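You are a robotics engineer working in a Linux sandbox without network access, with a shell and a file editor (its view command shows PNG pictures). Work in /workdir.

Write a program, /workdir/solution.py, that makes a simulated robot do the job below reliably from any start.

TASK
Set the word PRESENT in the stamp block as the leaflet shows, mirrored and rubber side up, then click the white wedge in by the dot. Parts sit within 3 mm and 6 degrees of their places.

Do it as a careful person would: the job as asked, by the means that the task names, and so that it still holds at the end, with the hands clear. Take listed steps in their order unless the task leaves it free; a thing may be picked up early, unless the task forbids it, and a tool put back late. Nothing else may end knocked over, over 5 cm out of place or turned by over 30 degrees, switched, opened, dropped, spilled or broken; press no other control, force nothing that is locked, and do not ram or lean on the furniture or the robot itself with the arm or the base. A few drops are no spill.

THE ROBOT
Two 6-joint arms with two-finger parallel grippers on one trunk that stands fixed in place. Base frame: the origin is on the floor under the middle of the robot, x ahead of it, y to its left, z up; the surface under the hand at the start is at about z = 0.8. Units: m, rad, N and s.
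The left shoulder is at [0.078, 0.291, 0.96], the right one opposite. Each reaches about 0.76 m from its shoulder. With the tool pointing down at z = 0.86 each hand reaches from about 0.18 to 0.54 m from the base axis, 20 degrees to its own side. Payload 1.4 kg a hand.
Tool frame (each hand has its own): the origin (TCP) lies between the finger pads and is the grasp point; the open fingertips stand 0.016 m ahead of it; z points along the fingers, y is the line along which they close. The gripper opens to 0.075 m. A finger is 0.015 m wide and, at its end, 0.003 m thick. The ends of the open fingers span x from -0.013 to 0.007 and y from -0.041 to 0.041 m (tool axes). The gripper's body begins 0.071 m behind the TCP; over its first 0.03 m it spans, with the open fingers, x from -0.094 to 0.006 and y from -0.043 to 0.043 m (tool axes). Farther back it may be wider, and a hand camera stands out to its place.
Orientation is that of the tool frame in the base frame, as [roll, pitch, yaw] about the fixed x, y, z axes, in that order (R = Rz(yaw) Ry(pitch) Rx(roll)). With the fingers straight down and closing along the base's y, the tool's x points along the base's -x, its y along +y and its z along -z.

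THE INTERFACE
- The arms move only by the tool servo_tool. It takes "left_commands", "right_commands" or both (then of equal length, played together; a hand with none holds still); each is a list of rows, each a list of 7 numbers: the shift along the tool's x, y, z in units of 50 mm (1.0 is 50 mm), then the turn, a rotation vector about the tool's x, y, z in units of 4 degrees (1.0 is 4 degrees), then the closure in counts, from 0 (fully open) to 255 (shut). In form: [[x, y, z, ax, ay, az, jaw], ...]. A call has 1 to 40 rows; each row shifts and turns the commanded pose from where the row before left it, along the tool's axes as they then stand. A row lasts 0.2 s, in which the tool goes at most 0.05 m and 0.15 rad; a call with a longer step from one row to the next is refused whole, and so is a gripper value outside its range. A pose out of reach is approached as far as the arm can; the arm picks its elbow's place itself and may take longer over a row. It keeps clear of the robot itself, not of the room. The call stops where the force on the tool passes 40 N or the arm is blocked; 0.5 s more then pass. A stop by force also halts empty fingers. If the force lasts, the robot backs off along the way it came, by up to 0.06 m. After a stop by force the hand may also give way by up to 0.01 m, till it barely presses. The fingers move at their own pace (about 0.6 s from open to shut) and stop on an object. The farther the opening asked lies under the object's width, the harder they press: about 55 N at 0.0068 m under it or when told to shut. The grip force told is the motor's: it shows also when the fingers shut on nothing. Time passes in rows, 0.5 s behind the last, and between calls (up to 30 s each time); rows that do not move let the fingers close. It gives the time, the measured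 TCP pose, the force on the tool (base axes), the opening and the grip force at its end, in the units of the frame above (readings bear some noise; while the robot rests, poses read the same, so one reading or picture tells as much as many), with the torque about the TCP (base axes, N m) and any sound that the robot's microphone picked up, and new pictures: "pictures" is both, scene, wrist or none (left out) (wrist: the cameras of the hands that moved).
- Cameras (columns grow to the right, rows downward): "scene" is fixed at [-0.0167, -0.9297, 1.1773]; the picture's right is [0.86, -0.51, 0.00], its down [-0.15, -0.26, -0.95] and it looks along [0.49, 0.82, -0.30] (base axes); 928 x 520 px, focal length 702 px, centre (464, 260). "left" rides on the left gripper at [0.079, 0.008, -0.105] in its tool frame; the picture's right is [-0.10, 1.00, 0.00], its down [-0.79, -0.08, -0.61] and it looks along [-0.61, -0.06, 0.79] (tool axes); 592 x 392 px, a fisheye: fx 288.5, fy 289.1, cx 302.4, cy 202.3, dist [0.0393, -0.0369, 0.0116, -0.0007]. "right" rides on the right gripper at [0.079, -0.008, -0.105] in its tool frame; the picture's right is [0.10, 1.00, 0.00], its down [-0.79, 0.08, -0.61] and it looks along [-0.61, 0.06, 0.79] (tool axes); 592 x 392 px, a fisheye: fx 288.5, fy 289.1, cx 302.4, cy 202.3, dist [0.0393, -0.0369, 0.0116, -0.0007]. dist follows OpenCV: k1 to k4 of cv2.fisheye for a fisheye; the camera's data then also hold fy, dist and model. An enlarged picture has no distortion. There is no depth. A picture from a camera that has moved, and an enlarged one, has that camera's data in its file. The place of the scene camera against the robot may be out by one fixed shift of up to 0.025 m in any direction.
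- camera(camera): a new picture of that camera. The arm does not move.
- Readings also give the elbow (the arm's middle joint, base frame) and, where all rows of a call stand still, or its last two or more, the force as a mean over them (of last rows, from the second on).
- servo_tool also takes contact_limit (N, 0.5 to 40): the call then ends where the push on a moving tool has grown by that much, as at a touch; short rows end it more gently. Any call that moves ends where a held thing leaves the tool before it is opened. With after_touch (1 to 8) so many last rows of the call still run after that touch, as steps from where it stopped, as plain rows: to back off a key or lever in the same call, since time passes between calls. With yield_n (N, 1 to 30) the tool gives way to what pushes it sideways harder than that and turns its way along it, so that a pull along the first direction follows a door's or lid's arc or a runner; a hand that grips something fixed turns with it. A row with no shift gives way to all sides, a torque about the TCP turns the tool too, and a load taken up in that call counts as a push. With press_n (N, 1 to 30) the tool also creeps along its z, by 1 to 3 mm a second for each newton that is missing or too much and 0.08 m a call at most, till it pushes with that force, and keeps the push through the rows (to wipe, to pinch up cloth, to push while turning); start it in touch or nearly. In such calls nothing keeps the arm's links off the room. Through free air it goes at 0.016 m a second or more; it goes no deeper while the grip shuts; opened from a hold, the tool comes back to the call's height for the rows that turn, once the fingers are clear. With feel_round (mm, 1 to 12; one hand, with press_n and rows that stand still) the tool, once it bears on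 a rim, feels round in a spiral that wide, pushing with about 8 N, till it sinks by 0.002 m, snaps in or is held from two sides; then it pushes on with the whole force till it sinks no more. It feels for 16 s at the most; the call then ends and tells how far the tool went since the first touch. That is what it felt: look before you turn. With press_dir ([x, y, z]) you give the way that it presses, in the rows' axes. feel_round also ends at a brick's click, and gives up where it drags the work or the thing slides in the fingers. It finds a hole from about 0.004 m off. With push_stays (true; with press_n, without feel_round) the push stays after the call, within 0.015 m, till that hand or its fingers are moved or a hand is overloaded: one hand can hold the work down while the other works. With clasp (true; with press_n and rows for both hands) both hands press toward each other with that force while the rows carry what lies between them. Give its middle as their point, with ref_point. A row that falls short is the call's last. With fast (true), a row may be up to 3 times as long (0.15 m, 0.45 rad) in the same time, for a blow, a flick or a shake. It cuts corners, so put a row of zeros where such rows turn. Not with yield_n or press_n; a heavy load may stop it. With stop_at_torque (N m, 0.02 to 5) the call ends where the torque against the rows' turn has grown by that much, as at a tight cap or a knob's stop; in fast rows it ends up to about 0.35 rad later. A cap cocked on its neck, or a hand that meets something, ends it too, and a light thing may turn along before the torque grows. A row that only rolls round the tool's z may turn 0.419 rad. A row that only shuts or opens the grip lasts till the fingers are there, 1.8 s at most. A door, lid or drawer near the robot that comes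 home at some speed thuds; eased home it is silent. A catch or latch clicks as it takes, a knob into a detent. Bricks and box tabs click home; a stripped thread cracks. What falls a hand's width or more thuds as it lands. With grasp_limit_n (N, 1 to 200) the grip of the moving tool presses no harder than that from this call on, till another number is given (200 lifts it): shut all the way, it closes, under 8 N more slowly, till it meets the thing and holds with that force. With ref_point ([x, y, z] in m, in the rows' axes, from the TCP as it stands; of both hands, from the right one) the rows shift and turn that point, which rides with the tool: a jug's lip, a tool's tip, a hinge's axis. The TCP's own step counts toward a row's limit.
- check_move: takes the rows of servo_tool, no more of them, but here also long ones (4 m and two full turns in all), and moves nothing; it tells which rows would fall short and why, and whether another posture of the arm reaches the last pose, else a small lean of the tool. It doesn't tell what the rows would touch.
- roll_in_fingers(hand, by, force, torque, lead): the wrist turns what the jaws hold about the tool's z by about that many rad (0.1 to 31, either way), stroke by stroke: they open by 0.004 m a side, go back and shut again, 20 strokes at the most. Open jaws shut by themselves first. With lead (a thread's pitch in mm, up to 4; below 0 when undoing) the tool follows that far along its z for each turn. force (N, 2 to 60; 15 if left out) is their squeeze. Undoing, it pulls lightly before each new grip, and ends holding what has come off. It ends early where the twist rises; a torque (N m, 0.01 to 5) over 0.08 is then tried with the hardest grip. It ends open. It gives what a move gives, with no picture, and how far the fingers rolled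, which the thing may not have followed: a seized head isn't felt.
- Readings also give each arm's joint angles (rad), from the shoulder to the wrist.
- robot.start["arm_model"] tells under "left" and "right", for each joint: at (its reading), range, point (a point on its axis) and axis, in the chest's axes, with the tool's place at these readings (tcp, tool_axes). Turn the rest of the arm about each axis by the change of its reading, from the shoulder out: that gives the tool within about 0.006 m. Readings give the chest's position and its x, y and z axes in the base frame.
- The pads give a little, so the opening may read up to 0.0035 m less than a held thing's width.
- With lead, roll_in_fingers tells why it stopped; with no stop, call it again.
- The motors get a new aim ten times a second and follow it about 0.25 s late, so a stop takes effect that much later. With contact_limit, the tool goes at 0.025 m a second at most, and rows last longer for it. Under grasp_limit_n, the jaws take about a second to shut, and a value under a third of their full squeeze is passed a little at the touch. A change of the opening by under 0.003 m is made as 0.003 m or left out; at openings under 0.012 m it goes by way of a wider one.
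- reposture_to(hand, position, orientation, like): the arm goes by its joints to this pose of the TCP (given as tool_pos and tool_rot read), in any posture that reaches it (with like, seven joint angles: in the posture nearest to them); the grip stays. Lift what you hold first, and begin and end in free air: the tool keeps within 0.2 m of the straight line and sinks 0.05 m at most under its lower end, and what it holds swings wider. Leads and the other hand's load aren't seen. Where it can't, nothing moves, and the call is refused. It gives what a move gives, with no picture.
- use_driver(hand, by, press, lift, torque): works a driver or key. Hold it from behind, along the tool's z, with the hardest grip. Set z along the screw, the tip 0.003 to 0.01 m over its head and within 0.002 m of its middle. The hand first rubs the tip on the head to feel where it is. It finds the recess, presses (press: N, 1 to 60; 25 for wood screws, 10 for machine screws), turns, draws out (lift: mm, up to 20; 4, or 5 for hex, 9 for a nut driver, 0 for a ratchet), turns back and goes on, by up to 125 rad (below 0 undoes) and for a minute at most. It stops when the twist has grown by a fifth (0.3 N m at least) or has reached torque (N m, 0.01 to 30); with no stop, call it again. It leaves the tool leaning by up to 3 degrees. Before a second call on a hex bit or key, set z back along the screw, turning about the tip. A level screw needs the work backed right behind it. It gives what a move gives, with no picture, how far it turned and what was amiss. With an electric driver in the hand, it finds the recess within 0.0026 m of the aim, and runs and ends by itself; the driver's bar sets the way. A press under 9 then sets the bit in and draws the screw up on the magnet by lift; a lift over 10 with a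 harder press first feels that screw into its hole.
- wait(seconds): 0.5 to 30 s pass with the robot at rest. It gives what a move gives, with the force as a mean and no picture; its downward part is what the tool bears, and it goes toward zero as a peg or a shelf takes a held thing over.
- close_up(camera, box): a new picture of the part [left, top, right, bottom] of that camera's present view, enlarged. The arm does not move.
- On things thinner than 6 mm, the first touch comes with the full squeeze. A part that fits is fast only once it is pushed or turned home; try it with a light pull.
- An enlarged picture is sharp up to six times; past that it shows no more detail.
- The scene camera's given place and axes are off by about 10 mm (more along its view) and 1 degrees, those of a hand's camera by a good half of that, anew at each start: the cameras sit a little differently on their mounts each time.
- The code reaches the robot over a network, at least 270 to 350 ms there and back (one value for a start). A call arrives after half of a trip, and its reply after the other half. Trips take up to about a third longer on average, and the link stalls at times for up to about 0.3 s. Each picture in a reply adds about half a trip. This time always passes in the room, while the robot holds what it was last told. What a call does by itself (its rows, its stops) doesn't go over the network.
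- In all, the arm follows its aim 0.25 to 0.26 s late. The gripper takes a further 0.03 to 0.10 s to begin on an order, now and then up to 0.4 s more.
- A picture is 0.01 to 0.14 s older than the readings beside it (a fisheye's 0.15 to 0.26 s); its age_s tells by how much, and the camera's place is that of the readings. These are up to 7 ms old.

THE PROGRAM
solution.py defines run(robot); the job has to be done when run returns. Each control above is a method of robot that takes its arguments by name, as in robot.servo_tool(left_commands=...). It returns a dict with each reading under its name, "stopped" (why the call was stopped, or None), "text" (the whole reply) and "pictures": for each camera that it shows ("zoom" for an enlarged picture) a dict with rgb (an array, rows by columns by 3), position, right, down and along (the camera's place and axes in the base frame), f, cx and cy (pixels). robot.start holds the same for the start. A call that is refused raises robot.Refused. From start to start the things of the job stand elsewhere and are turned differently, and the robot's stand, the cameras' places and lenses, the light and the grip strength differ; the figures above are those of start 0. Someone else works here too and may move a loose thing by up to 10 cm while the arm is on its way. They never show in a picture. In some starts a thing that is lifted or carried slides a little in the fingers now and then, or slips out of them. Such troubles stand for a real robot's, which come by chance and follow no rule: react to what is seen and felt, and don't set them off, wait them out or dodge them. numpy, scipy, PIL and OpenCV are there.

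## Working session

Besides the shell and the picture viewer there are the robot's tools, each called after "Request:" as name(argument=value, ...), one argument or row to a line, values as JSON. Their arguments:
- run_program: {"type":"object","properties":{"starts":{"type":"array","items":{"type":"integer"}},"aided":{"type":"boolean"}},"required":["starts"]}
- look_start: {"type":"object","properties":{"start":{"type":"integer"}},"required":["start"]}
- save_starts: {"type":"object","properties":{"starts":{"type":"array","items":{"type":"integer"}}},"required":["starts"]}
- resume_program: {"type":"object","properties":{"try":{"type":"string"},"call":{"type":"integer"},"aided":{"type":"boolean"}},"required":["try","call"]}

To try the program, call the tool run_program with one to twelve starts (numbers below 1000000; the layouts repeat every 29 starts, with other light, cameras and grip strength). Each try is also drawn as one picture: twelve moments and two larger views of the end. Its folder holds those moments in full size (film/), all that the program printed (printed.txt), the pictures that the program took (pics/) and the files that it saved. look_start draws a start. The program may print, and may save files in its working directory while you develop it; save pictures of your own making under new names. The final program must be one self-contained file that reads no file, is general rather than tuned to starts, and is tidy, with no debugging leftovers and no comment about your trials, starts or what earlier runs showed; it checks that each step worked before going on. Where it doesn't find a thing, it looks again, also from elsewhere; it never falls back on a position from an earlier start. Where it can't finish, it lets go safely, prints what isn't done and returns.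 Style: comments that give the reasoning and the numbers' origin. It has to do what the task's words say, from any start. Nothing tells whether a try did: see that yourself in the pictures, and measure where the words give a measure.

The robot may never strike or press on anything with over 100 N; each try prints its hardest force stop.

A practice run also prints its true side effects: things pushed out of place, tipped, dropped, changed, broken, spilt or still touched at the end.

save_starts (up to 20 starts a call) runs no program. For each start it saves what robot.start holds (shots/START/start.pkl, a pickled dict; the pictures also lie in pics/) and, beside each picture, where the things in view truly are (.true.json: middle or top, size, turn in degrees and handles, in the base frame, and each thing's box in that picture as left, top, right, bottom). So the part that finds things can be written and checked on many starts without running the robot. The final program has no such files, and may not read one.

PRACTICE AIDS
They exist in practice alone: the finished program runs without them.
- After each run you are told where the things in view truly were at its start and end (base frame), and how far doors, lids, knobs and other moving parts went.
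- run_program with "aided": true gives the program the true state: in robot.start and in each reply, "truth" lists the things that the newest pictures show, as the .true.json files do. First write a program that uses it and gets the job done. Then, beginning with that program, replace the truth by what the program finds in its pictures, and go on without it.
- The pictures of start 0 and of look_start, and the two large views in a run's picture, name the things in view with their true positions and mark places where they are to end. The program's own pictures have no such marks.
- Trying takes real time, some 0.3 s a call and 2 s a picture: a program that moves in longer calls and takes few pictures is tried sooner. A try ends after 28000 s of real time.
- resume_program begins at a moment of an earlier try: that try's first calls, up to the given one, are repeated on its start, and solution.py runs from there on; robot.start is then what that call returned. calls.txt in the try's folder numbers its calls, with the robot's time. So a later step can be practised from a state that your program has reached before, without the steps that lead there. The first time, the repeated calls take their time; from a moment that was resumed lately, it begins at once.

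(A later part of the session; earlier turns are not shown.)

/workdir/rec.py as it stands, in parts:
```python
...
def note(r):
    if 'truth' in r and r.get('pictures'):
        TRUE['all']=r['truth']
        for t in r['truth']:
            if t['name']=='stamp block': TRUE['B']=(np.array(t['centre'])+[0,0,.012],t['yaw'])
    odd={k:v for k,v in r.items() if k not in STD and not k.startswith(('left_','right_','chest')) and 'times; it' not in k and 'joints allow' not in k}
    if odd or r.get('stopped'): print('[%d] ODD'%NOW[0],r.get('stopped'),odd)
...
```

```bash
cd /workdir; tail -3 mem.txt; sort -k4 -n mem.txt | tail -1; grep -v -e settle -e "  place" runs/010_start5/log.txt | cut -c1-190 | head -150
```

```text
13:05:38 Mem: 3984 449 3457 13 312 3535 0.05 0.11 0.27 1/133 4114
13:06:38 Mem: 3984 336 3575 13 307 3648 0.02 0.09 0.25 2/128 4121
13:07:38 Mem: 3984 349 3483 13 386 3635 0.07 0.08 0.24 2/127 4242
12:33:38 Mem: 3984 1261 2420 13 526 2723 1.09 0.62 0.53 3/169 3844
[11 12] leaflet [-0.018 -0.473] 1.1928774759860596
[11 12]   adopt T 0.58 (-43.8 -153.7 -12.0) yaw 38 tilt 0 ERR [ 1.2 -0.7 -0. ] dyaw -5 ttilt 0
[11 12]   adopt E 0.54 (-13.8 214.7 -11.0) yaw 77 tilt 7 ERR [ 1.2 -2.3  1. ] dyaw -5 ttilt 0
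[11 12]   adopt E 0.54 (-111.2 -54.9 -12.0) yaw 8 tilt 0 ERR [ 1.8 -0.9 -0. ] dyaw 3 ttilt 0
[11 12]   adopt R 0.63 (-110.9 74.3 -11.7) yaw 153 tilt 5 ERR [ 2.1 -0.7  0.3] dyaw -3 ttilt 0
[11 12]   adopt P 0.53 (-49.4 141.6 -12.0) yaw -56 tilt 0 ERR [ 1.6 -1.4 -0. ] dyaw -0 ttilt 0
[11 12]   adopt L 0.62 (-90.5 -0.3 -12.0) yaw 86 tilt 0 ERR [ 1.5 -0.3 -0. ] dyaw -179 ttilt 0
[11 12]   adopt A 0.49 (-88.2 188.9 -12.0) yaw -79 tilt 0 ERR [ 1.8 -1.1 -0. ] dyaw -1 ttilt 0
[13 20]   adopt E 0.66 (-112.0 -54.8 -12.0) yaw 8 tilt 0 ERR [ 1.  -0.8 -0. ] dyaw 3 ttilt 0
[13 20]   adopt R 0.71 (-112.6 74.5 -12.1) yaw 157 tilt 0 ERR [ 0.4 -0.5 -0.1] dyaw 1 ttilt 0
[13 20]   adopt P 0.58 (-50.0 143.1 -12.0) yaw -57 tilt 0 ERR [ 1.   0.1 -0. ] dyaw -1 ttilt 0
[13 20]   adopt L 0.66 (-91.4 -0.8 -12.0) yaw 85 tilt 0 ERR [ 0.6 -0.8 -0. ] dyaw -180 ttilt 0
[14 20]   adopt wedge 0.60 (58.3 -89.8 -17.0) yaw -165 tilt 90 ERR [ 3.3 -1.8 -0. ] dyaw -90 ttilt 90
[17 28]   adopt T 0.67 (-45.2 -153.4 -12.0) yaw 43 tilt 0 ERR [-0.2 -0.4 -0. ] dyaw -0 ttilt 0
[17 28]   adopt N 0.52 (51.7 -226.0 -12.0) yaw -2 tilt 5 ERR [ 1.7 -1.   0. ] dyaw -2 ttilt 0
[17 28]   adopt S 0.64 (10.3 -229.7 -12.0) yaw -165 tilt 0 ERR [ 1.3 -1.7 -0. ] dyaw -180 ttilt 0
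[19 31]   adopt T 0.73 (-44.8 -152.9 -12.1) yaw 43 tilt 0 ERR [ 0.2  0.1 -0.1] dyaw -0 ttilt 0
[19 31]   adopt N 0.58 (51.4 -225.2 -12.0) yaw -4 tilt 0 ERR [ 1.4 -0.2 -0. ] dyaw -4 ttilt 0
[19 31]   adopt S 0.64 (9.8 -228.4 -12.1) yaw 16 tilt 0 ERR [ 0.8 -0.4 -0.1] dyaw 1 ttilt 0
[19 31]   adopt E 0.66 (-113.5 -53.5 -12.0) yaw 6 tilt 0 ERR [-0.5  0.5 -0. ] dyaw 1 ttilt 0
[20 31] inspect T right 0.90 rival 0.78 (-44.6 -152.5 -12.0) yaw 43 tilt 0 ERR [ 0.4  0.5 -0. ] dyaw -0 ttilt 0 
[20 31] plan T 0.68 right [0. 1. 0.] tilt -15
[23 37] check T 0.91 0.6 (-44.9 -152.3 -11.9) yaw 44 tilt 0 ERR [0.1 0.7 0.1] dyaw 1 ttilt 0 
[27 41] check T 0.88 0.3 (-44.9 -152.1 -11.9) yaw 43 tilt 0 ERR [0.1 0.9 0.1] dyaw 0 ttilt 0 
[28 43] grip T 21.0 of 22.0 48.1
[31 45] load T 0.72 [-0.   0.3 -0. ] -2.0 (-46.4 -151.3 15.7) yaw 44 tilt 0 ERR [ 0.6  0.7 -0.3] dyaw -0 ttilt 0 
[31 45] destination 0.60 True (0.0 52.6 5.5) yaw -90 tilt 0 tilt -15
[33 52]   gone P [-0.05   0.143 -0.012]
[34 52] load T 0.72 [-0.1  0.  -0. ] 1.0 (1.9 49.1 37.0) yaw -90 tilt 0 ERR [ 0.9 -0.9  0. ] dyaw 0 ttilt 1 
[38 55] load T 0.72 [-0.  0.  0.] 1.0 (-0.6 53.3 15.9) yaw -90 tilt 0 ERR [ 0.4 -0.7 -0.1] dyaw 0 ttilt 0 
[38 55] over [-0.6  0.7  0.9] [0.1 0.  0.2]
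[40 58]   adopt L 0.71 (-92.4 -0.6 -12.0) yaw -96 tilt 0 ERR [-0.4 -0.6 -0. ] dyaw -1 ttilt 0
[41 58] load T 0.73 [-0. -0.  0.] -2.0 (0.1 53.7 6.7) yaw -90 tilt 0 ERR [ 0.1 -0.3 -0.3] dyaw 0 ttilt 0 
[41 58] down [0.1 1.1 1.2] [-0.1  0.   0.2] [-0.5, -0.5, 1.8]
[42 61] slid 0.002 lag 1.2 [-2.1, -1.5, 0.7]
[43 62] slid 0.0045 lag 3.6 [-1.5, -2.4, 1.3]
[46 65]   adopt T 0.55 (-1.6 62.3 11.4) yaw -90 tilt 0 ERR [-1.6  2.3  9.4] dyaw -0 ttilt 0
[47 65] seat T 0.70 rival 0.85 (-1.0 61.7 11.3) yaw -90 tilt 0 ERR [-1.   1.7  9.3] dyaw -0 ttilt 0 
[50 69] inspect T right 0.85 rival 0.72 (0.3 58.8 2.9) yaw -90 tilt 4 ERR [ 0.3 -1.2  0.9] dyaw -0 ttilt 0 
[52 74]   gone N [ 0.051 -0.225 -0.012]
[52 74]   gone S [ 0.01  -0.228 -0.012]
[52 74]   adopt N 0.52 (52.5 -225.3 -11.6) yaw 180 tilt 13 ERR [ 2.5 -0.3  0.4] dyaw 180 ttilt 0
[53 74] inspect N right 0.80 rival 0.64 (50.4 -225.0 -12.0) yaw 179 tilt 0 ERR [ 0.4 -0.  -0. ] dyaw 179 ttilt 0 
[53 74] plan N 0.31 right [ 0. -1.  0.] tilt -0
[55 80]   adopt S 0.61 (9.3 -228.7 -12.1) yaw 15 tilt 0 ERR [ 0.3 -0.7 -0.1] dyaw 0 ttilt 0
[56 80] check N 0.83 0.2 (50.4 -225.1 -12.0) yaw 180 tilt 0 ERR [ 0.4 -0.1  0. ] dyaw 180 ttilt 0 
[60 84] check N 0.75 0.6 (50.9 -224.9 -12.1) yaw 180 tilt 0 ERR [ 0.9  0.1 -0.1] dyaw 180 ttilt 0 
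[63 90] grip N 21.0 of 22.0 49.6
[66 91] load N 0.89 [1.3 0.3 0.6] 12.0 (51.6 -226.1 16.1) yaw 180 tilt 1 ERR [ 0.6 -0.1  0.1] dyaw 180 ttilt 0 
[66 91] destination 0.31 True (0.0 33.1 5.5) yaw -90 tilt 0 tilt 1
[69 97] load N 0.84 [ 0.1 -0.2 -0.1] 4.0 (-1.4 34.5 36.7) yaw -89 tilt 0 ERR [ 0.6  0.5 -0.3] dyaw 180 ttilt 1 
[76 104] load N 0.83 [ 0.1 -0.  -0. ] 2.0 (-1.6 32.2 12.7) yaw -90 tilt 0 ERR [ 0.4 -0.8 -1.3] dyaw -180 ttilt 1 
[76 104] over [-1.7 -0.9 -2.3] [-0.3  0.4  0.2]
[81 108] load N 0.84 [ 0.   0.  -0.1] 0.0 (-0.3 33.9 13.6) yaw -90 tilt 0 ERR [ 0.7 -0.1 -0.4] dyaw -180 ttilt 1 
[81 108] over [-0.4  0.8 -1.4] [0.1 0.  0.2]
[85 112] load N 0.77 [ 0.   0.  -0.1] -1.0 (-0.5 33.4 5.7) yaw -90 tilt 0 ERR [ 0.5  0.4 -0.3] dyaw 180 ttilt 1 
[85 112] down [-0.5  0.2  0.2] [-0.1  0.  -0. ] [0.5, 0.5, 0.7]
[86 115] slid 0.002 lag 1.3 [-6.1, -4.3, -1.6]
[87 116] slid 0.0045 lag 2.8 [-4.7, -4.5, -1.1]
[90 120]   adopt N 0.53 (0.3 41.5 4.0) yaw -92 tilt 14 ERR [0.3 2.5 2. ] dyaw 179 ttilt 0
[91 120] seat N 0.65 rival 0.79 (-0.1 41.9 4.0) yaw -91 tilt 14 ERR [-0.1  2.9  2. ] dyaw -180 ttilt 0 
[93 124]   adopt P 0.51 (-51.0 143.8 -12.0) yaw -64 tilt 0 ERR [-0.   0.8 -0. ] dyaw -8 ttilt 0
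[94 124] inspect N right 0.80 rival 0.62 (-0.0 39.7 2.9) yaw 90 tilt 0 ERR [-0.   0.7  0.9] dyaw 1 ttilt 0 
[97 133]   adopt E 0.74 (-15.0 217.5 -12.1) yaw 84 tilt 0 ERR [ 0.   0.5 -0.1] dyaw 2 ttilt 0
[98 133] inspect E left 0.91 rival 0.78 (-16.2 218.2 -11.9) yaw 82 tilt 0 ERR [-1.2  1.2  0.1] dyaw -0 ttilt 0 
[98 133] plan E 2.16 right [0. 1. 0.] tilt 25
[101 144]   adopt P 0.60 (-51.1 143.2 -12.1) yaw -57 tilt 0 ERR [-0.1  0.2 -0.1] dyaw -1 ttilt 0
[101 144]   adopt A 0.55 (-90.1 190.8 -12.0) yaw -78 tilt 0 ERR [-0.1  0.8 -0. ] dyaw 0 ttilt 0
[102 144] check E 0.79 1.3 (-15.0 218.3 -11.9) yaw 82 tilt 0 ERR [-0.   1.3  0.1] dyaw -0 ttilt 0 
[106 147] check E 0.66 0.3 (-14.8 218.3 -11.8) yaw 82 tilt 0 ERR [0.2 1.3 0.2] dyaw 0 ttilt 0 
[110 154] grip E 20.6 of 22.0 59.5
[113 156] load E 0.78 [ 0.2  0.4 -0.2] 9.0 (-13.6 218.0 14.2) yaw 82 tilt 1 ERR [0.4 1.  0.2] dyaw 0 ttilt 0 
[113 156] destination 2.10 False (-110.0 -200.0 -12.0) yaw -90 tilt 0 tilt 26
[116 163] load E 0.85 [ 0.1 -0.  -0.1] 5.0 (-110.3 -197.7 12.7) yaw -90 tilt 0 ERR [ 2.7 -2.7 -1.3] dyaw -0 ttilt 1 
[121 176]   adopt E 0.72 (-111.7 -198.6 -12.1) yaw -89 tilt 0 ERR [ 0.3 -0.6 -0.1] dyaw 1 ttilt 0
[122 176] inspect E right 0.93 rival 0.81 (-112.0 -199.8 -12.0) yaw -89 tilt 0 ERR [-0.  -1.8  0. ] dyaw 1 ttilt 0 
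[122 176] plan E 0.11 right [ 0. -1.  0.] tilt 15
[124 180]   gone S [ 0.009 -0.229 -0.012]
[125 180] check E 0.90 2.6 (-112.3 -197.3 -11.9) yaw -90 tilt 0 ERR [-0.3  0.7  0.1] dyaw 0 ttilt 0 
[129 184] check E 0.90 0.8 (-111.5 -197.4 -12.0) yaw -90 tilt 0 ERR [0.5 0.6 0. ] dyaw 0 ttilt 0 
[130 187] grip E 21.0 of 22.0 59.4
[133 188] load E 0.88 [-0.7  0.3 -0.8] 21.0 (-112.2 -196.7 18.7) yaw -90 tilt 1 ERR [-0.2  0.3 -0.3] dyaw -0 ttilt 1 
[133 188] destination 0.31 True (0.0 14.6 5.5) yaw -90 tilt 0 tilt 16
[136 193] load E 0.84 [ 0.1 -0.  -0. ] 3.0 (-6.4 14.2 31.5) yaw -90 tilt 1 ERR [-0.4  1.2 -0.5] dyaw 0 ttilt 2 
[140 196] load E 0.79 [ 0.1 -0.  -0. ] 2.0 (-0.1 16.6 16.1) yaw -90 tilt 0 ERR [-0.1  0.6  0.1] dyaw 0 ttilt 2 
[140 196] over [-0.1  2.   1.1] [ 0.  -0.1  0. ]
[145 201] load E 0.83 [-0.   0.1 -0. ] -2.0 (0.9 14.9 13.3) yaw -90 tilt 0 ERR [-1.1  2.9 -0.7] dyaw -0 ttilt 2 
[145 201] over [ 0.9  0.3 -1.7] [ 0.1  0.  -0.2]
[148 203] load E 0.84 [-0.1 -0.1 -0. ] -4.0 (-0.3 12.3 14.6) yaw -90 tilt 0 ERR [-0.3  1.3 -0.4] dyaw -0 ttilt 1 
[148 203] over [-0.4 -2.2 -0.4] [ 0.1  0.1 -0. ]
[153 208] load E 0.74 [0.1 0.  0. ] 5.0 (1.3 16.2 18.0) yaw -90 tilt 0 ERR [-0.7  1.2  0. ] dyaw -0 ttilt 1 
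[153 208] over [1.4 1.6 3. ] [-0.3 -0.3 -0. ]
[158 213] load E 0.85 [ 0.1  0.  -0. ] 3.0 (1.9 16.4 11.6) yaw -90 tilt 1 ERR [-1.1  0.4 -0.4] dyaw -0 ttilt 2 
[158 213] down [2.1 1.9 6.1] [ 0.1 -0.6 -0.1] [3.4, 1.2, 9.2]
[161 215] load E 0.82 [-0.  -0.1 -0. ] -1.0 (-0.3 15.1 15.6) yaw -90 tilt 0 ERR [-0.3  1.1 -0.4] dyaw 0 ttilt 2 
[161 215] over [-0.2  0.4  0.6] [-0.1 -0.1  0.1]
[166 220] load E 0.83 [ 0.   0.1 -0. ] 1.0 (2.3 15.5 11.7) yaw -90 tilt 1 ERR [-0.7  0.5 -0.3] dyaw -0 ttilt 2 
[166 220] down [2.5 1.  6.2] [ 0.1 -0.5 -0.4] [1.4, -0.7, 8.6]
[170 224] load E 0.81 [-0. -0.  0.] -1.0 (0.1 14.4 14.2) yaw -90 tilt 0 ERR [-0.9  0.4  0.2] dyaw 0 ttilt 2 
[170 224] over [ 0.1 -0.2 -0.8] [0. 0. 0.]
[175 229] load E 0.84 [ 0.  0. -0.] 1.0 (1.9 15.3 11.7) yaw -90 tilt 1 ERR [-1.1  0.3 -0.3] dyaw 0 ttilt 2 
[175 229] down [2.  0.8 6.2] [ 0.3 -0.4  0. ] [-2.1, -0.2, 7.6]
[175 229] SETBACK the E does not go into the slot
[178 233] load E 0.80 [ 0. -0.  0.] 1.0 (1.5 15.0 33.0) yaw -90 tilt 0 ERR [-0.5  1.  -0. ] dyaw -0 ttilt 2 
[181 238] load E 0.87 [-0.1 -0.   0. ] -4.0 (-107.9 -199.4 11.7) yaw -90 tilt 0 ERR [ 0.1  0.6 -0.3] dyaw -0 ttilt 2 
[186 246]   adopt E 0.75 (-108.7 -198.8 -12.1) yaw -89 tilt 0 ERR [ 0.3 -0.8 -0.1] dyaw 1 ttilt 0
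[187 246] inspect E right 0.90 rival 0.78 (-108.9 -198.7 -12.1) yaw -90 tilt 0 ERR [ 0.1 -0.7 -0.1] dyaw -0 ttilt 0 
[187 246] plan E 0.11 right [ 0. -1.  0.] tilt 15
[190 250] check E 0.93 0.5 (-109.0 -198.3 -12.0) yaw -90 tilt 0 ERR [-0.  -0.3  0. ] dyaw -0 ttilt 0 
[194 253] check E 0.91 1.2 (-109.1 -197.1 -12.0) yaw -90 tilt 0 ERR [-0.1  0.9  0. ] dyaw -0 ttilt 0 
[195 256] grip E 21.0 of 22.0 48.7
[198 258] load E 0.88 [-0.6  0.3 -0.4] 12.0 (-107.5 -197.4 17.8) yaw -91 tilt 1 ERR [-0.5  0.6 -0.2] dyaw 1 ttilt 0 
[198 258] destination 0.15 True (0.0 14.6 5.5) yaw -90 tilt 0 tilt 15
[201 262] load E 0.85 [ 0.1 -0.  -0. ] 7.0 (-2.9 15.1 33.6) yaw -90 tilt 1 ERR [-0.9  0.1 -0.4] dyaw 1 ttilt 1 
[206 267] load E 0.85 [ 0. -0. -0.] 2.0 (-0.3 13.9 14.3) yaw -90 tilt 0 ERR [-0.3  0.9  0.3] dyaw 1 ttilt 1 
[206 267] over [-0.3 -0.8 -0.7] [-0.4  0.   0.1]
[211 272] load E 0.81 [0.1 0.1 0. ] 4.0 (1.4 14.9 11.8) yaw -90 tilt 0 ERR [-0.6  0.9 -0.2] dyaw 1 ttilt 1 
[211 272] down [1.5 0.2 6.3] [-0.2 -0.3 -0.1] [1.2, 1.4, 9.8]
[214 275] load E 0.83 [-0.1 -0.1 -0. ] -4.0 (-0.5 13.5 13.6) yaw -90 tilt 0 ERR [-0.5  0.5  0.6] dyaw 0 ttilt 1 
[214 275] over [-0.5 -1.1 -1.4] [0.1 0.1 0.2]
[217 278] load E 0.68 [0.1 0.  0. ] 4.0 (-0.6 13.5 7.0) yaw -90 tilt 0 ERR [-0.6  0.5 -0. ] dyaw 0 ttilt 1 
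[217 278] down [-0.6 -1.1  1.5] [-0.1 -0.   0. ] [0.8, 0.5, 0.9]
[218 281] slid 0.002 lag -0.2 [-3.5, -2.4, -1.2]
[219 282] slid 0.0045 lag 2.1 [-4.8, -2.5, -0.7]
[222 286]   adopt E 0.67 (-0.1 21.4 3.0) yaw -88 tilt 0 ERR [-0.1 -0.6  1. ] dyaw 2 ttilt 0
[223 286] seat E 0.88 rival 0.75 (-0.5 21.4 3.2) yaw -89 tilt 0 ERR [-0.5 -0.6  1.2] dyaw 1 ttilt 0 
[233 304]   adopt S 0.48 (11.0 -231.6 -12.0) yaw 20 tilt 0 ERR [ 2.  -3.6 -0. ] dyaw 5 ttilt 0
[235 309]   gone S [ 0.011 -0.232 -0.012]
[248 334]   adopt S 0.51 (9.8 -230.9 -12.0) yaw 13 tilt 0 ERR [ 0.8 -2.9 -0. ] dyaw -2 ttilt 0
[251 343]   gone S [ 0.01  -0.231 -0.012]
[261 360]   adopt S 0.49 (11.1 -231.6 -12.0) yaw -159 tilt 0 ERR [ 2.1 -3.6 -0. ] dyaw -174 ttilt 0
[263 365]   gone S [ 0.011 -0.232 -0.012]
[285 407]   adopt S 0.62 (10.5 -229.7 -12.0) yaw -160 tilt 0 ERR [ 1.5 -1.7 -0. ] dyaw -175 ttilt 0
[287 411]   adopt S 0.57 (9.4 -228.6 -12.0) yaw -165 tilt 0 ERR [ 0.4 -0.6 -0. ] dyaw -180 ttilt 0
[288 411] inspect S right 0.86 rival 0.84 (9.5 -228.4 -12.1) yaw 15 tilt 0 ERR [ 0.5 -0.4 -0.1] dyaw -0 ttilt 0 
[291 417] inspect S right 0.71 rival 0.66 (8.8 -228.0 -10.3) yaw 15 tilt 3 ERR [-0.2 -0.   1.7] dyaw 0 ttilt 0 
[294 425] inspect S right 0.68 rival 0.64 (9.3 -228.5 -11.1) yaw 14 tilt 0 ERR [ 0.3 -0.5  0.9] dyaw -1 ttilt 0 
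[294 425] plan S 0.30 right [0. 1. 0.] tilt -5
[297 433] check S 0.89 1.2 (9.6 -228.1 -12.1) yaw 15 tilt 0 ERR [ 0.6 -0.1 -0.1] dyaw -0 ttilt 0 
[301 437] check S 0.79 0.5 (9.9 -227.8 -12.1) yaw 15 tilt 0 ERR [ 0.9  0.2 -0.1] dyaw 0 ttilt 0 
[303 440] grip S 21.0 of 22.0 50.1
[306 442] load S 0.77 [-0.3  0.2 -0.2] 2.0 (11.4 -228.1 15.0) yaw 15 tilt 0 ERR [ 0.4 -0.1 -0. ] dyaw 0 ttilt 0 
[306 442] destination 0.18 True (0.0 -0.9 5.5) yaw -90 tilt 0 tilt -5
[309 448] load S 0.77 [ 0. -0.  0.] 1.0 (2.5 -1.3 36.6) yaw -90 tilt 0 ERR [ 0.5 -0.3  0.6] dyaw 0 ttilt 0 
[315 453] load S 0.70 [-1.9  0.1  0. ] -146.0 (-0.1 -2.0 13.6) yaw -90 tilt 8 ERR [-0.1 -3.  -0.4] dyaw 0 ttilt 0 
[315 453] over [-0.1 -2.9 -1.3] [-8.3  0.1  0. ]
[320 458] load S 0.73 [0.3 0.  0.5] 48.0 (-0.0 0.1 15.2) yaw -90 tilt 3 ERR [-0.  -1.9 -0.8] dyaw 0 ttilt 8 
[320 458] over [-0.   1.6  0.2] [2.8 0.2 0.1]
[325 463] load S 0.72 [ 0.1 -0.   0. ] 6.0 (1.8 -0.3 16.0) yaw -90 tilt 0 ERR [-0.2 -2.3 -1. ] dyaw -0 ttilt 5 
[325 463] over [1.8 0.6 1. ] [-0.  -0.2 -0.1]
```

View /workdir/runs/010_start5/film.png

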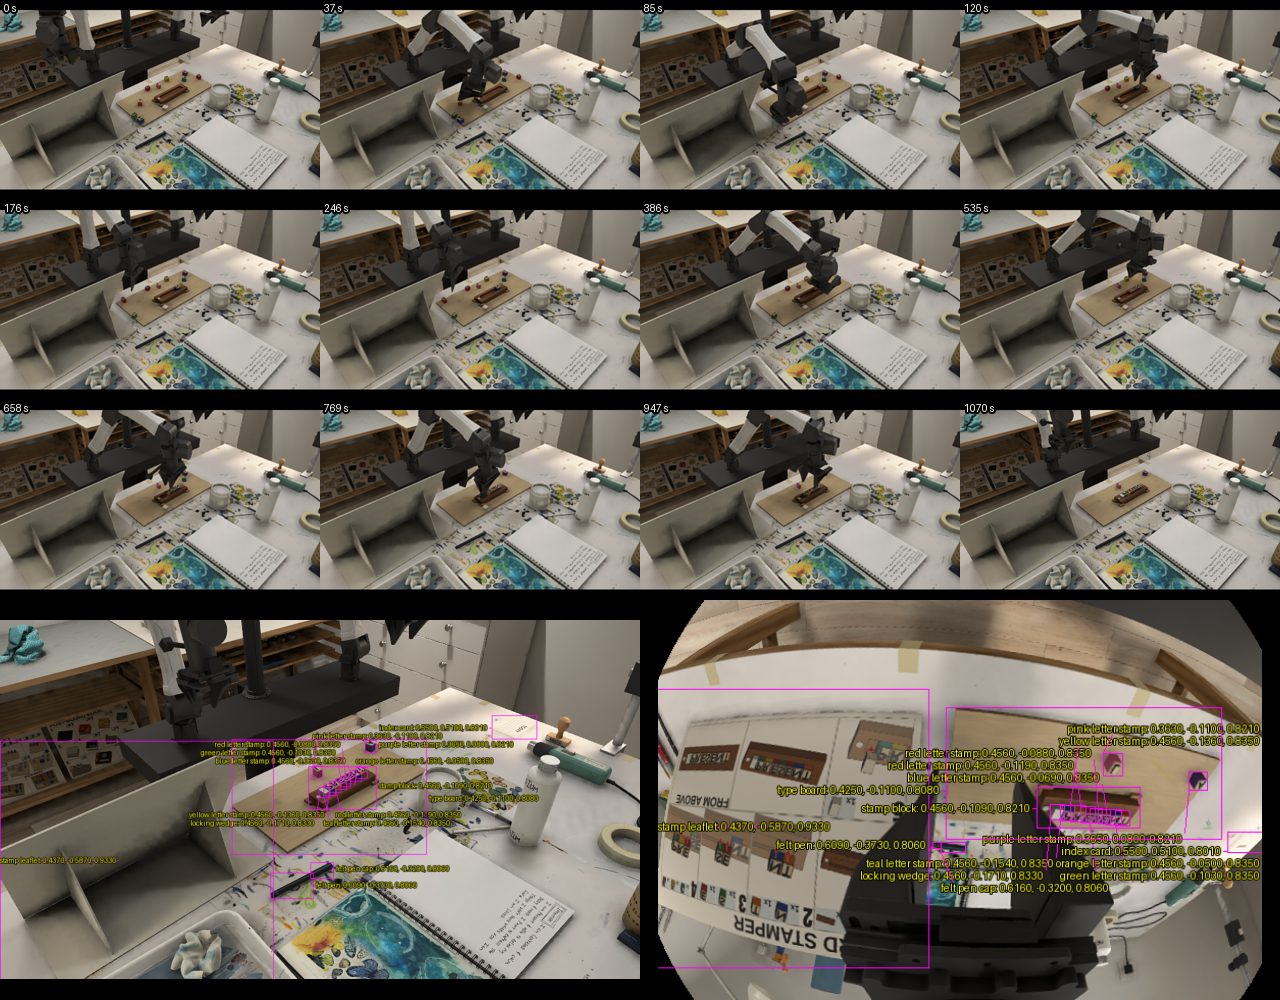

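```bash
cd /workdir && grep -v -e settle -e "  place" -e " load " -e adopt runs/010_start5/log.txt | cut -c1-230 | tail -42
```

```text
[709 903] inspect P right 0.81 rival 0.59 (-110.5 -198.8 -13.6) yaw -90 tilt 6 ERR [-0.5  1.2 -1.6] dyaw 0 ttilt 0 
[709 903] plan P 0.35 right [ 0. -1.  0.] tilt 14
[712 907] check P 0.80 3.9 (-109.7 -200.3 -12.2) yaw -90 tilt 0 ERR [ 0.3 -0.3 -0.2] dyaw -0 ttilt 0 
[716 911] check P 0.88 0.7 (-109.1 -200.5 -12.1) yaw -90 tilt 0 ERR [ 0.9 -0.5 -0.1] dyaw -0 ttilt 0 
[720 917] grip P 21.0 of 22.0 59.1
[723 919] destination 0.03 True (0.0 -53.4 5.5) yaw -90 tilt 0 tilt 10
[732 928] over [-0.8  1.1 -1.1] [-0.3  0.1 -0. ]
[737 934] down [-0.3 -0.1 -3. ] [0.  0.4 0.1] [1.1, 0.1, 0.2]
[738 937] slid 0.002 lag -0.9 [-3.4, -2.4, -0.9]
[739 938] slid 0.0045 lag 1.0 [-2.6, -2.9, -0.1]
[740 939] slid 0.007 lag 2.9 [-3.0, -2.9, -0.1]
[744 943] seat P 0.79 rival 0.80 (-0.7 -44.9 1.8) yaw -88 tilt 4 ERR [-0.7  2.1 -0.2] dyaw 2 ttilt 0 
[747 947] inspect P right 0.84 rival 0.60 (0.1 -46.1 2.9) yaw -90 tilt 0 ERR [0.1 0.9 0.9] dyaw -0 ttilt 0 
[750 952] inspect wedge right 0.73 rival 0.68 (54.4 -88.8 -16.9) yaw 173 tilt 90 ERR [0.4 0.2 0.1] dyaw -113 ttilt 90 
[753 958] inspect wedge right 0.73 rival 0.63 (54.4 -88.8 -16.9) yaw 107 tilt 90 ERR [0.4 0.2 0.1] dyaw -179 ttilt 90 
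[753 958] plan wedge 4.82 right [ 0. -1.  0.] tilt 20
[756 966] check wedge 0.80 0.7 (54.3 -88.4 -16.7) yaw -46 tilt 90 ERR [0.3 0.6 0.3] dyaw 28 ttilt 90 
[760 971] check wedge 0.76 0.8 (54.2 -88.9 -16.8) yaw -87 tilt 90 ERR [0.2 0.1 0.2] dyaw -13 ttilt 90 
[763 977] grip wedge 21.0 of 22.0 59.1
[766 978] destination 4.00 False (-110.0 120.0 -17.0) yaw 35 tilt 90 tilt 18
[775 995] inspect wedge right 0.79 rival 0.69 (-107.6 122.0 -17.2) yaw -29 tilt 84 ERR [ 1.4 -0.  -0.2] dyaw 0 ttilt 90 
[775 995] plan wedge 1.75 right [0. 1. 0.] tilt 44
[778 1001] check wedge 0.67 4.5 (-108.8 123.4 -15.6) yaw 138 tilt 93 ERR [0.2 1.4 1.4] dyaw 167 ttilt 90 
[782 1006] check wedge 0.77 4.5 (-105.9 121.9 -16.3) yaw -30 tilt 90 ERR [ 3.1 -0.1  0.7] dyaw -1 ttilt 90 
[785 1010] grip wedge 20.6 of 22.0 48.0
[788 1012] destination 0.95 True (0.0 -61.0 3.5) yaw -90 tilt 0 tilt -40
[796 1025] over [0.4 0.2 0.4] [-0.5  0.1  0. ]
[800 1028] down [ 0.4 -0.1  0.8] [-0.5  0.3 -0.1] [0.2, -0.5, 0.2]
[804 1033] seat wedge 0.84 rival 0.75 (-0.3 -61.0 2.1) yaw -90 tilt 0 ERR [-0.3  1.   0.1] dyaw -0 ttilt 0 
[804 1033] press 0.07228189157651888 right (-0.0 -61.9 27.0) yaw 180 tilt 180
[812 1048] pressed 6 [  2.584 -62.138  12.101] [5.3, 1.8, 8.6] 0.0, 1.0]]
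[813 1048] (-0.3 -61.0 2.1) yaw -90 tilt 0 ERR [-0.3  1.   1.1] dyaw -0 ttilt 0
[814] ODD None {'heard': 'snap'}
[814 1051] pressed 14 [  2.438 -62.382  10.221] [3.2, 0.6, 12.9] 02, 0.0001, 1.0]]
heard: snap
[815 1051] (-0.3 -61.0 2.1) yaw -90 tilt 0 ERR [-0.3  1.   2.1] dyaw -0 ttilt 0
[816 1055] pressed 22 [  2.214 -61.916   9.338] [3.7, -0.1, 21.8] 03, 0.0001, 1.0]]
[817 1055] (-0.3 -61.0 2.1) yaw -90 tilt 0 ERR [-0.3  1.   2.1] dyaw -0 ttilt 0
[818 1059] pressed 30 [  1.012 -61.819   6.959] [-0.3, -0.2, 27.4] 05, 0.0001, 1.0]]
[819 1059] (-0.3 -61.0 2.1) yaw -90 tilt 0 ERR [-0.3  1.   2.1] dyaw -0 ttilt 0
[823 1063] seat wedge 0.77 rival 0.74 (0.2 -61.0 1.0) yaw -90 tilt 0 ERR [0.2 1.  1. ] dyaw 0 ttilt 0 
real 2040 s, cpu 132 s, 371 MB
```

```bash
cd /workdir && for s in 0 18 20 2 12 21; do echo == $s; grep -e SETBACK -e RECOVER -e ODD -e REFUSED runs/010_start$s/log.txt | cut -c1-120 | sed 's/^\[[0-9 ]*\]//' | uniq -c; done
```

```text
== 0
     14  SETBACK the right arm has no free way
== 18
     50  ODD None {'head pan, tilt': [0.047, 0.965]}
      1  SETBACK no camera can be brought to see that place
      2  ODD None {'head pan, tilt': [0.047, 0.965]}
      1  SETBACK no camera can be brought to see that place
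      2  ODD None {'head pan, tilt': [0.047, 0.965]}
      1  SETBACK no camera can be brought to see that place
      2  ODD None {'head pan, tilt': [0.047, 0.965]}
      1  SETBACK no camera can be brought to see that place
      1  ODD None {'head pan, tilt': [0.047, 0.965]}
      1  SETBACK no camera can be brought to see that place
      1  ODD None {'head pan, tilt': [0.047, 0.965]}
      1  SETBACK no camera can be brought to see that place
      1  ODD None {'head pan, tilt': [0.047, 0.965]}
      1  SETBACK no camera can be brought to see that place
      1  ODD None {'head pan, tilt': [0.047, 0.965]}
      1  SETBACK no camera can be brought to see that place
      1  ODD None {'head pan, tilt': [0.047, 0.965]}
      1  SETBACK no camera can be brought to see that place
      1  ODD None {'head pan, tilt': [0.047, 0.965]}
      1  SETBACK no camera can be brought to see that place
      1  ODD None {'head pan, tilt': [0.047, 0.965]}
      1  SETBACK no camera can be brought to see that place
      1  ODD None {'head pan, tilt': [0.047, 0.965]}
      1  SETBACK no camera can be brought to see that place
      1  ODD None {'head pan, tilt': [0.047, 0.965]}
      1  SETBACK no camera can be brought to see that place
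      1  ODD None {'head pan, tilt': [0.047, 0.965]}
      1  SETBACK no camera can be brought to see that place
      1  ODD None {'head pan, tilt': [0.047, 0.965]}
== 20
    101  ODD None {'head pan, tilt': [-0.429, 1.002]}
      1  SETBACK no grasp reaches the E
      3  ODD None {'head pan, tilt': [-0.429, 1.002]}
      1  SETBACK no grasp reaches the E
      3  ODD None {'head pan, tilt': [-0.429, 1.002]}
      1  SETBACK no grasp reaches the E
      3  ODD None {'head pan, tilt': [-0.429, 1.002]}
      1  SETBACK no grasp reaches the E
      3  ODD None {'head pan, tilt': [-0.429, 1.002]}
      1  SETBACK no grasp reaches the E
      3  ODD None {'head pan, tilt': [-0.429, 1.002]}
      1  SETBACK no grasp reaches the E
      3  ODD None {'head pan, tilt': [-0.429, 1.002]}
      1  SETBACK no grasp reaches the E
      3  ODD None {'head pan, tilt': [-0.429, 1.002]}
      1  SETBACK no grasp reaches the E
      3  ODD None {'head pan, tilt': [-0.429, 1.002]}
      1  SETBACK no grasp reaches the E
      3  ODD None {'head pan, tilt': [-0.429, 1.002]}
      1  SETBACK no grasp reaches the E
      3  ODD None {'head pan, tilt': [-0.429, 1.002]}
      1  SETBACK no grasp reaches the E
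      3  ODD None {'head pan, tilt': [-0.429, 1.002]}
      1  SETBACK no grasp reaches the E
      3  ODD None {'head pan, tilt': [-0.429, 1.002]}
      1  SETBACK no grasp reaches the E
      2  ODD None {'head pan, tilt': [-0.429, 1.002]}
== 2
      2  SETBACK the right arm has no free way
      1  SETBACK the N is not as it was
      1  SETBACK the N could not be made out
      3  SETBACK the N is not as it was
      1  SETBACK the right arm has no free way
      5  SETBACK the N has been moved
== 12
    126  ODD None {'head pan, tilt': [0.321, 1.098]}
      2  ODD None {'left hand out of reach, approached as far as the arm can': "row 2 (row 2: the arm would meet the robot'
      1  ODD None {'left hand out of reach, approached as far as the arm can': "row 1 (row 1: the arm would meet the robot'
      3  ODD None {'head pan, tilt': [0.321, 1.098]}
      1  SETBACK the grip on the R missed
      5  ODD None {'head pan, tilt': [0.321, 1.098]}
      2  ODD None {'left hand out of reach, approached as far as the arm can': "row 2 (row 2: the arm would meet the robot'
      1  ODD None {'left hand out of reach, approached as far as the arm can': "row 1 (row 1: the arm would meet the robot'
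      3  ODD None {'head pan, tilt': [0.321, 1.098]}
      1  SETBACK the grip on the R missed
     17  ODD None {'head pan, tilt': [0.321, 1.098]}
      1  SETBACK the R has been moved
      8  ODD None {'head pan, tilt': [0.321, 1.098]}
      1  SETBACK the R has been moved
      9  ODD None {'head pan, tilt': [0.321, 1.098]}
      1  SETBACK the R has been moved
      8  ODD None {'head pan, tilt': [0.321, 1.098]}
      1  SETBACK the R has been moved
     22  ODD None {'head pan, tilt': [0.321, 1.098]}
      1  SETBACK the R has been moved
      8  ODD None {'head pan, tilt': [0.321, 1.098]}
      1  SETBACK the R has been moved
      9  ODD None {'head pan, tilt': [0.321, 1.098]}
      1  SETBACK the R has been moved
      8  ODD None {'head pan, tilt': [0.321, 1.098]}
      1  SETBACK the R has been moved
     19  ODD None {'head pan, tilt': [0.321, 1.098]}
      1  SETBACK the R has been moved
      2  ODD None {'head pan, tilt': [0.321, 1.098]}
== 21
      1  SETBACK the N does not go into the slot
     13  SETBACK the N could not be made out
```

```bash
cd /workdir && sed -i "s/k.startswith(('left_','right_','chest'))/k.startswith(('left_','right_','chest','head pan','stops so'))/" rec.py
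cat > lg.sh <<'E'
#!/bin/sh
# lg.sh RUN from to [extra grep -v pattern]
awk -v a=$2 -v b=$3 '{n=substr($1,2)+0} n>=a&&n<=b' runs/$1/log.txt | grep -v -e settle -e "  place" -e "head pan[^m]*$" -e "${4:-zzzz}" | cut -c1-170
E
chmod +x lg.sh; ./lg.sh 010_start0 40 75; echo; ./lg.sh 010_start18 0 60; grep -m2 "would meet" runs/010_start12/log.txt
```

```text
[42 65]   adopt T 0.66 (-110.8 -139.9 -12.1) yaw -119 tilt 0 ERR [ 0.2  0.1 -0.1] dyaw 1 ttilt 0
[43 65] inspect T right 0.91 rival 0.78 (-110.4 -139.5 -12.0) yaw -120 tilt 0 ERR [ 0.6  0.5 -0. ] dyaw 0 ttilt 0 
[43 65] plan T 0.10 left [ 0. -1.  0.] tilt -15
[46 74]   adopt S 0.54 (-94.0 -259.1 -22.0) yaw -164 tilt 90 ERR [ 1.  -1.1 -0. ] dyaw 179 ttilt 90
[47 74] check T 0.91 0.6 (-110.5 -139.0 -12.0) yaw -120 tilt 0 ERR [0.5 1.  0. ] dyaw 0 ttilt 0 
[51 78] check T 0.90 0.3 (-110.4 -138.8 -11.9) yaw -120 tilt 0 ERR [0.6 1.2 0.1] dyaw 0 ttilt 0 
[54 82] grip T 21.1 of 22.0 44.0
[57 84] load T 0.73 [-0.3  0.1 -0.2] 3.0 (-110.5 -138.8 15.3) yaw -120 tilt 0 ERR [0.5 1.2 0.3] dyaw -0 ttilt 0 
[57 84] destination 0.08 True (0.0 52.6 5.5) yaw -90 tilt 0 tilt -15
[60 88] load T 0.74 [0. 0. 0.] 1.0 (-1.0 52.4 36.7) yaw -90 tilt 0 ERR [-0.   1.4 -0.3] dyaw 0 ttilt 0 
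[67 95] load T 0.74 [-0.  0.  0.] 0.0 (-1.5 52.4 12.7) yaw -90 tilt 0 ERR [-0.5  1.4 -0.3] dyaw -0 ttilt 0 
[67 95] over [-1.5 -0.2 -2.3] [ 0.1  0.2 -0. ]
[71 98] load T 0.74 [-0. -0.  0.] -0.0 (-0.0 52.2 14.4) yaw -90 tilt 0 ERR [-0.   1.2 -0.6] dyaw 0 ttilt 0 
[71 98] over [-0.  -0.4 -0.6] [0.  0.  0.1]
[74 102]   adopt R 0.76 (-83.6 49.9 -12.1) yaw -71 tilt 0 ERR [-0.6  0.9 -0.1] dyaw -0 ttilt 0
[74 102]   adopt L 0.60 (-92.3 1.1 -12.0) yaw -96 tilt 0 ERR [-0.3  1.1  0. ] dyaw -1 ttilt 0
[75 102] load T 0.74 [-0.  0.  0.] -1.0 (-0.4 52.7 6.1) yaw -90 tilt 0 ERR [-0.4  1.7  0.1] dyaw 0 ttilt 0 
[75 102] down [-0.4  0.1  0.6] [-0.  -0.   0.1] [1.1, 0.4, 1.9]

[11 14] leaflet [-0.012 -0.46 ] 1.1539932578289283
[11 14]   adopt E 0.62 (48.1 190.7 -12.0) yaw -163 tilt 0 ERR [ 1.1  0.7 -0. ] dyaw -3 ttilt 0
[11 14]   adopt E 0.60 (-61.8 -79.1 -12.0) yaw -19 tilt 0 ERR [ 0.2 -1.1 -0. ] dyaw 1 ttilt 0
[11 14]   adopt R 0.61 (-76.5 72.8 -12.0) yaw 154 tilt 0 ERR [ 0.5 -0.2 -0. ] dyaw 3 ttilt 0
[11 14]   adopt P 0.63 (-10.5 121.3 -12.0) yaw 36 tilt 0 ERR [ 1.5  0.3 -0. ] dyaw -0 ttilt 0
[11 14]   adopt L 0.60 (-92.0 0.0 -12.0) yaw 81 tilt 0 ERR [ 0.  0. -0.] dyaw 176 ttilt 0
[13 20]   adopt E 0.69 (47.6 190.6 -12.0) yaw -160 tilt 0 ERR [ 0.6  0.6 -0. ] dyaw 0 ttilt 0
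[13 20]   adopt P 0.53 (-11.6 120.6 -12.0) yaw 44 tilt 0 ERR [ 0.4 -0.4 -0. ] dyaw 8 ttilt 0
[13 20]   adopt T 0.71 (-17.1 -140.6 -12.0) yaw 95 tilt 0 ERR [ 0.9 -0.6 -0. ] dyaw 2 ttilt 0
[13 20]   adopt N 0.59 (68.6 -212.8 -12.0) yaw 104 tilt 0 ERR [ 1.6 -0.8 -0. ] dyaw -172 ttilt 0
[13 20]   adopt S 0.62 (-53.0 -220.9 -12.0) yaw -148 tilt 0 ERR [ 1.  -0.9 -0. ] dyaw -2 ttilt 0
[14 20]   adopt wedge 0.69 (70.7 -98.3 -17.0) yaw 92 tilt 90 ERR [ 0.7  0.7 -0. ] dyaw 107 ttilt 90
[16 26]   adopt T 0.72 (-17.2 -140.4 -12.0) yaw 93 tilt 0 ERR [ 0.8 -0.4 -0. ] dyaw -0 ttilt 0
[16 26]   adopt S 0.60 (-53.3 -220.5 -12.0) yaw -142 tilt 0 ERR [ 0.7 -0.5 -0. ] dyaw 4 ttilt 0
[16 26]   adopt E 0.74 (-61.4 -78.2 -12.0) yaw -19 tilt 0 ERR [ 0.6 -0.2 -0. ] dyaw 1 ttilt 0
[16 26]   adopt L 0.65 (-91.8 0.4 -12.0) yaw 86 tilt 0 ERR [ 0.2  0.4 -0. ] dyaw -179 ttilt 0
[19 36]   adopt T 0.68 (-17.6 -140.1 -12.1) yaw 94 tilt 0 ERR [ 0.4 -0.1 -0.1] dyaw 1 ttilt 0
[20 36] inspect T right 0.86 rival 0.74 (-17.6 -139.7 -12.1) yaw 94 tilt 0 ERR [ 0.4  0.3 -0.1] dyaw 1 ttilt 0 
[20 36] plan T 2.10 right [0. 1. 0.] tilt -5
[22 42]   adopt S 0.66 (-54.5 -220.7 -12.1) yaw 35 tilt 0 ERR [-0.5 -0.7 -0.1] dyaw -179 ttilt 0
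[23 42] check T 0.89 1.2 (-18.8 -139.8 -12.0) yaw 93 tilt 0 ERR [-0.8  0.2  0. ] dyaw 0 ttilt 0 
[26 47]   adopt N 0.51 (66.6 -213.0 -11.8) yaw 95 tilt 3 ERR [-0.4 -1.   0.2] dyaw 179 ttilt 0
[27 47] check T 0.88 0.2 (-18.6 -139.7 -12.0) yaw 93 tilt 0 ERR [-0.6  0.3  0. ] dyaw 0 ttilt 0 
[30 52] grip T 21.1 of 22.0 45.1
[33 54] load T 0.76 [0.4 0.3 0.2] 5.0 (-18.8 -139.9 16.4) yaw 93 tilt 0 ERR [-0.8  0.1 -0.6] dyaw 0 ttilt 0 
[33 54] destination 2.10 False (-100.0 -120.0 -12.0) yaw 0 tilt 0 tilt -5
[36 58] load T 0.75 [-0.   0.1  0. ] 2.0 (-98.0 -118.2 10.1) yaw 0 tilt 0 ERR [ 1.  -0.2 -0.9] dyaw 0 ttilt 1 
[42 67]   adopt T 0.61 (-101.0 -120.7 -12.1) yaw -1 tilt 0 ERR [ 0.  -0.7 -0.1] dyaw -1 ttilt 0
[43 67] inspect T right 0.90 rival 0.78 (-100.8 -120.0 -12.0) yaw -0 tilt 0 ERR [ 0.2 -0.  -0. ] dyaw -0 ttilt 0 
[43 67] plan T 0.10 left [0. 1. 0.] tilt 15
[47 78] check T 0.93 0.9 (-100.0 -119.8 -12.0) yaw -0 tilt 0 ERR [1.  0.2 0. ] dyaw -0 ttilt 0 
[51 81] check T 0.80 3.1 (-97.2 -120.7 -11.4) yaw -0 tilt 0 ERR [ 3.8 -0.7  0.6] dyaw -0 ttilt 0 
[55 87] grip T 20.8 of 22.0 56.5
[58 89] load T 0.87 [1.5 0.1 0.6] 17.0 (-99.6 -120.4 14.6) yaw -0 tilt 1 ERR [ 1.4  0.6 -0.4] dyaw -0 ttilt 1 
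[58 89] destination 0.25 True (0.0 52.6 5.5) yaw -90 tilt 0 tilt 16
[60 94]   adopt R 0.71 (-77.4 72.2 -12.1) yaw 151 tilt 0 ERR [-0.4 -0.8 -0.1] dyaw -0 ttilt 0
[60 94]   adopt P 0.68 (-12.2 120.8 -12.1) yaw 35 tilt 0 ERR [-0.2 -0.2 -0.1] dyaw -1 ttilt 0
Traceback (most recent call last):
  File "/workdir/rec.py", line 46, in run
    try: fn(Rec(robot))
         ~~^^^^^^^^^^^^
  File "solution.py", line 1938, in run
    Job(robot).do()
    ~~~~~~~~~~~~~^^
  File "solution.py", line 1932, in do
    self.set_part(part)
    ~~~~~~~~~~~~~^^^^^^
  File "solution.py", line 1896, in set_part
    raise Setback(f"the {part.name} could not be set")
<run_path>.Setback: the N could not be set
real 295 s, cpu 26 s, 371 MB
[253] ODD None {'left hand out of reach, approached as far as the arm can': "row 2 (row 2: the arm would meet the robot's body; short by 0.007 m and 0.017 rad)", 'head pan, tilt': [0.321, 1.098]}
[254] ODD None {'left hand out of reach, approached as far as the arm can': "row 2 (row 2: the arm would meet the robot's body; short by 0.01 m and 0.0 rad)", 'head pan, tilt': [0.321, 1.098]}
```

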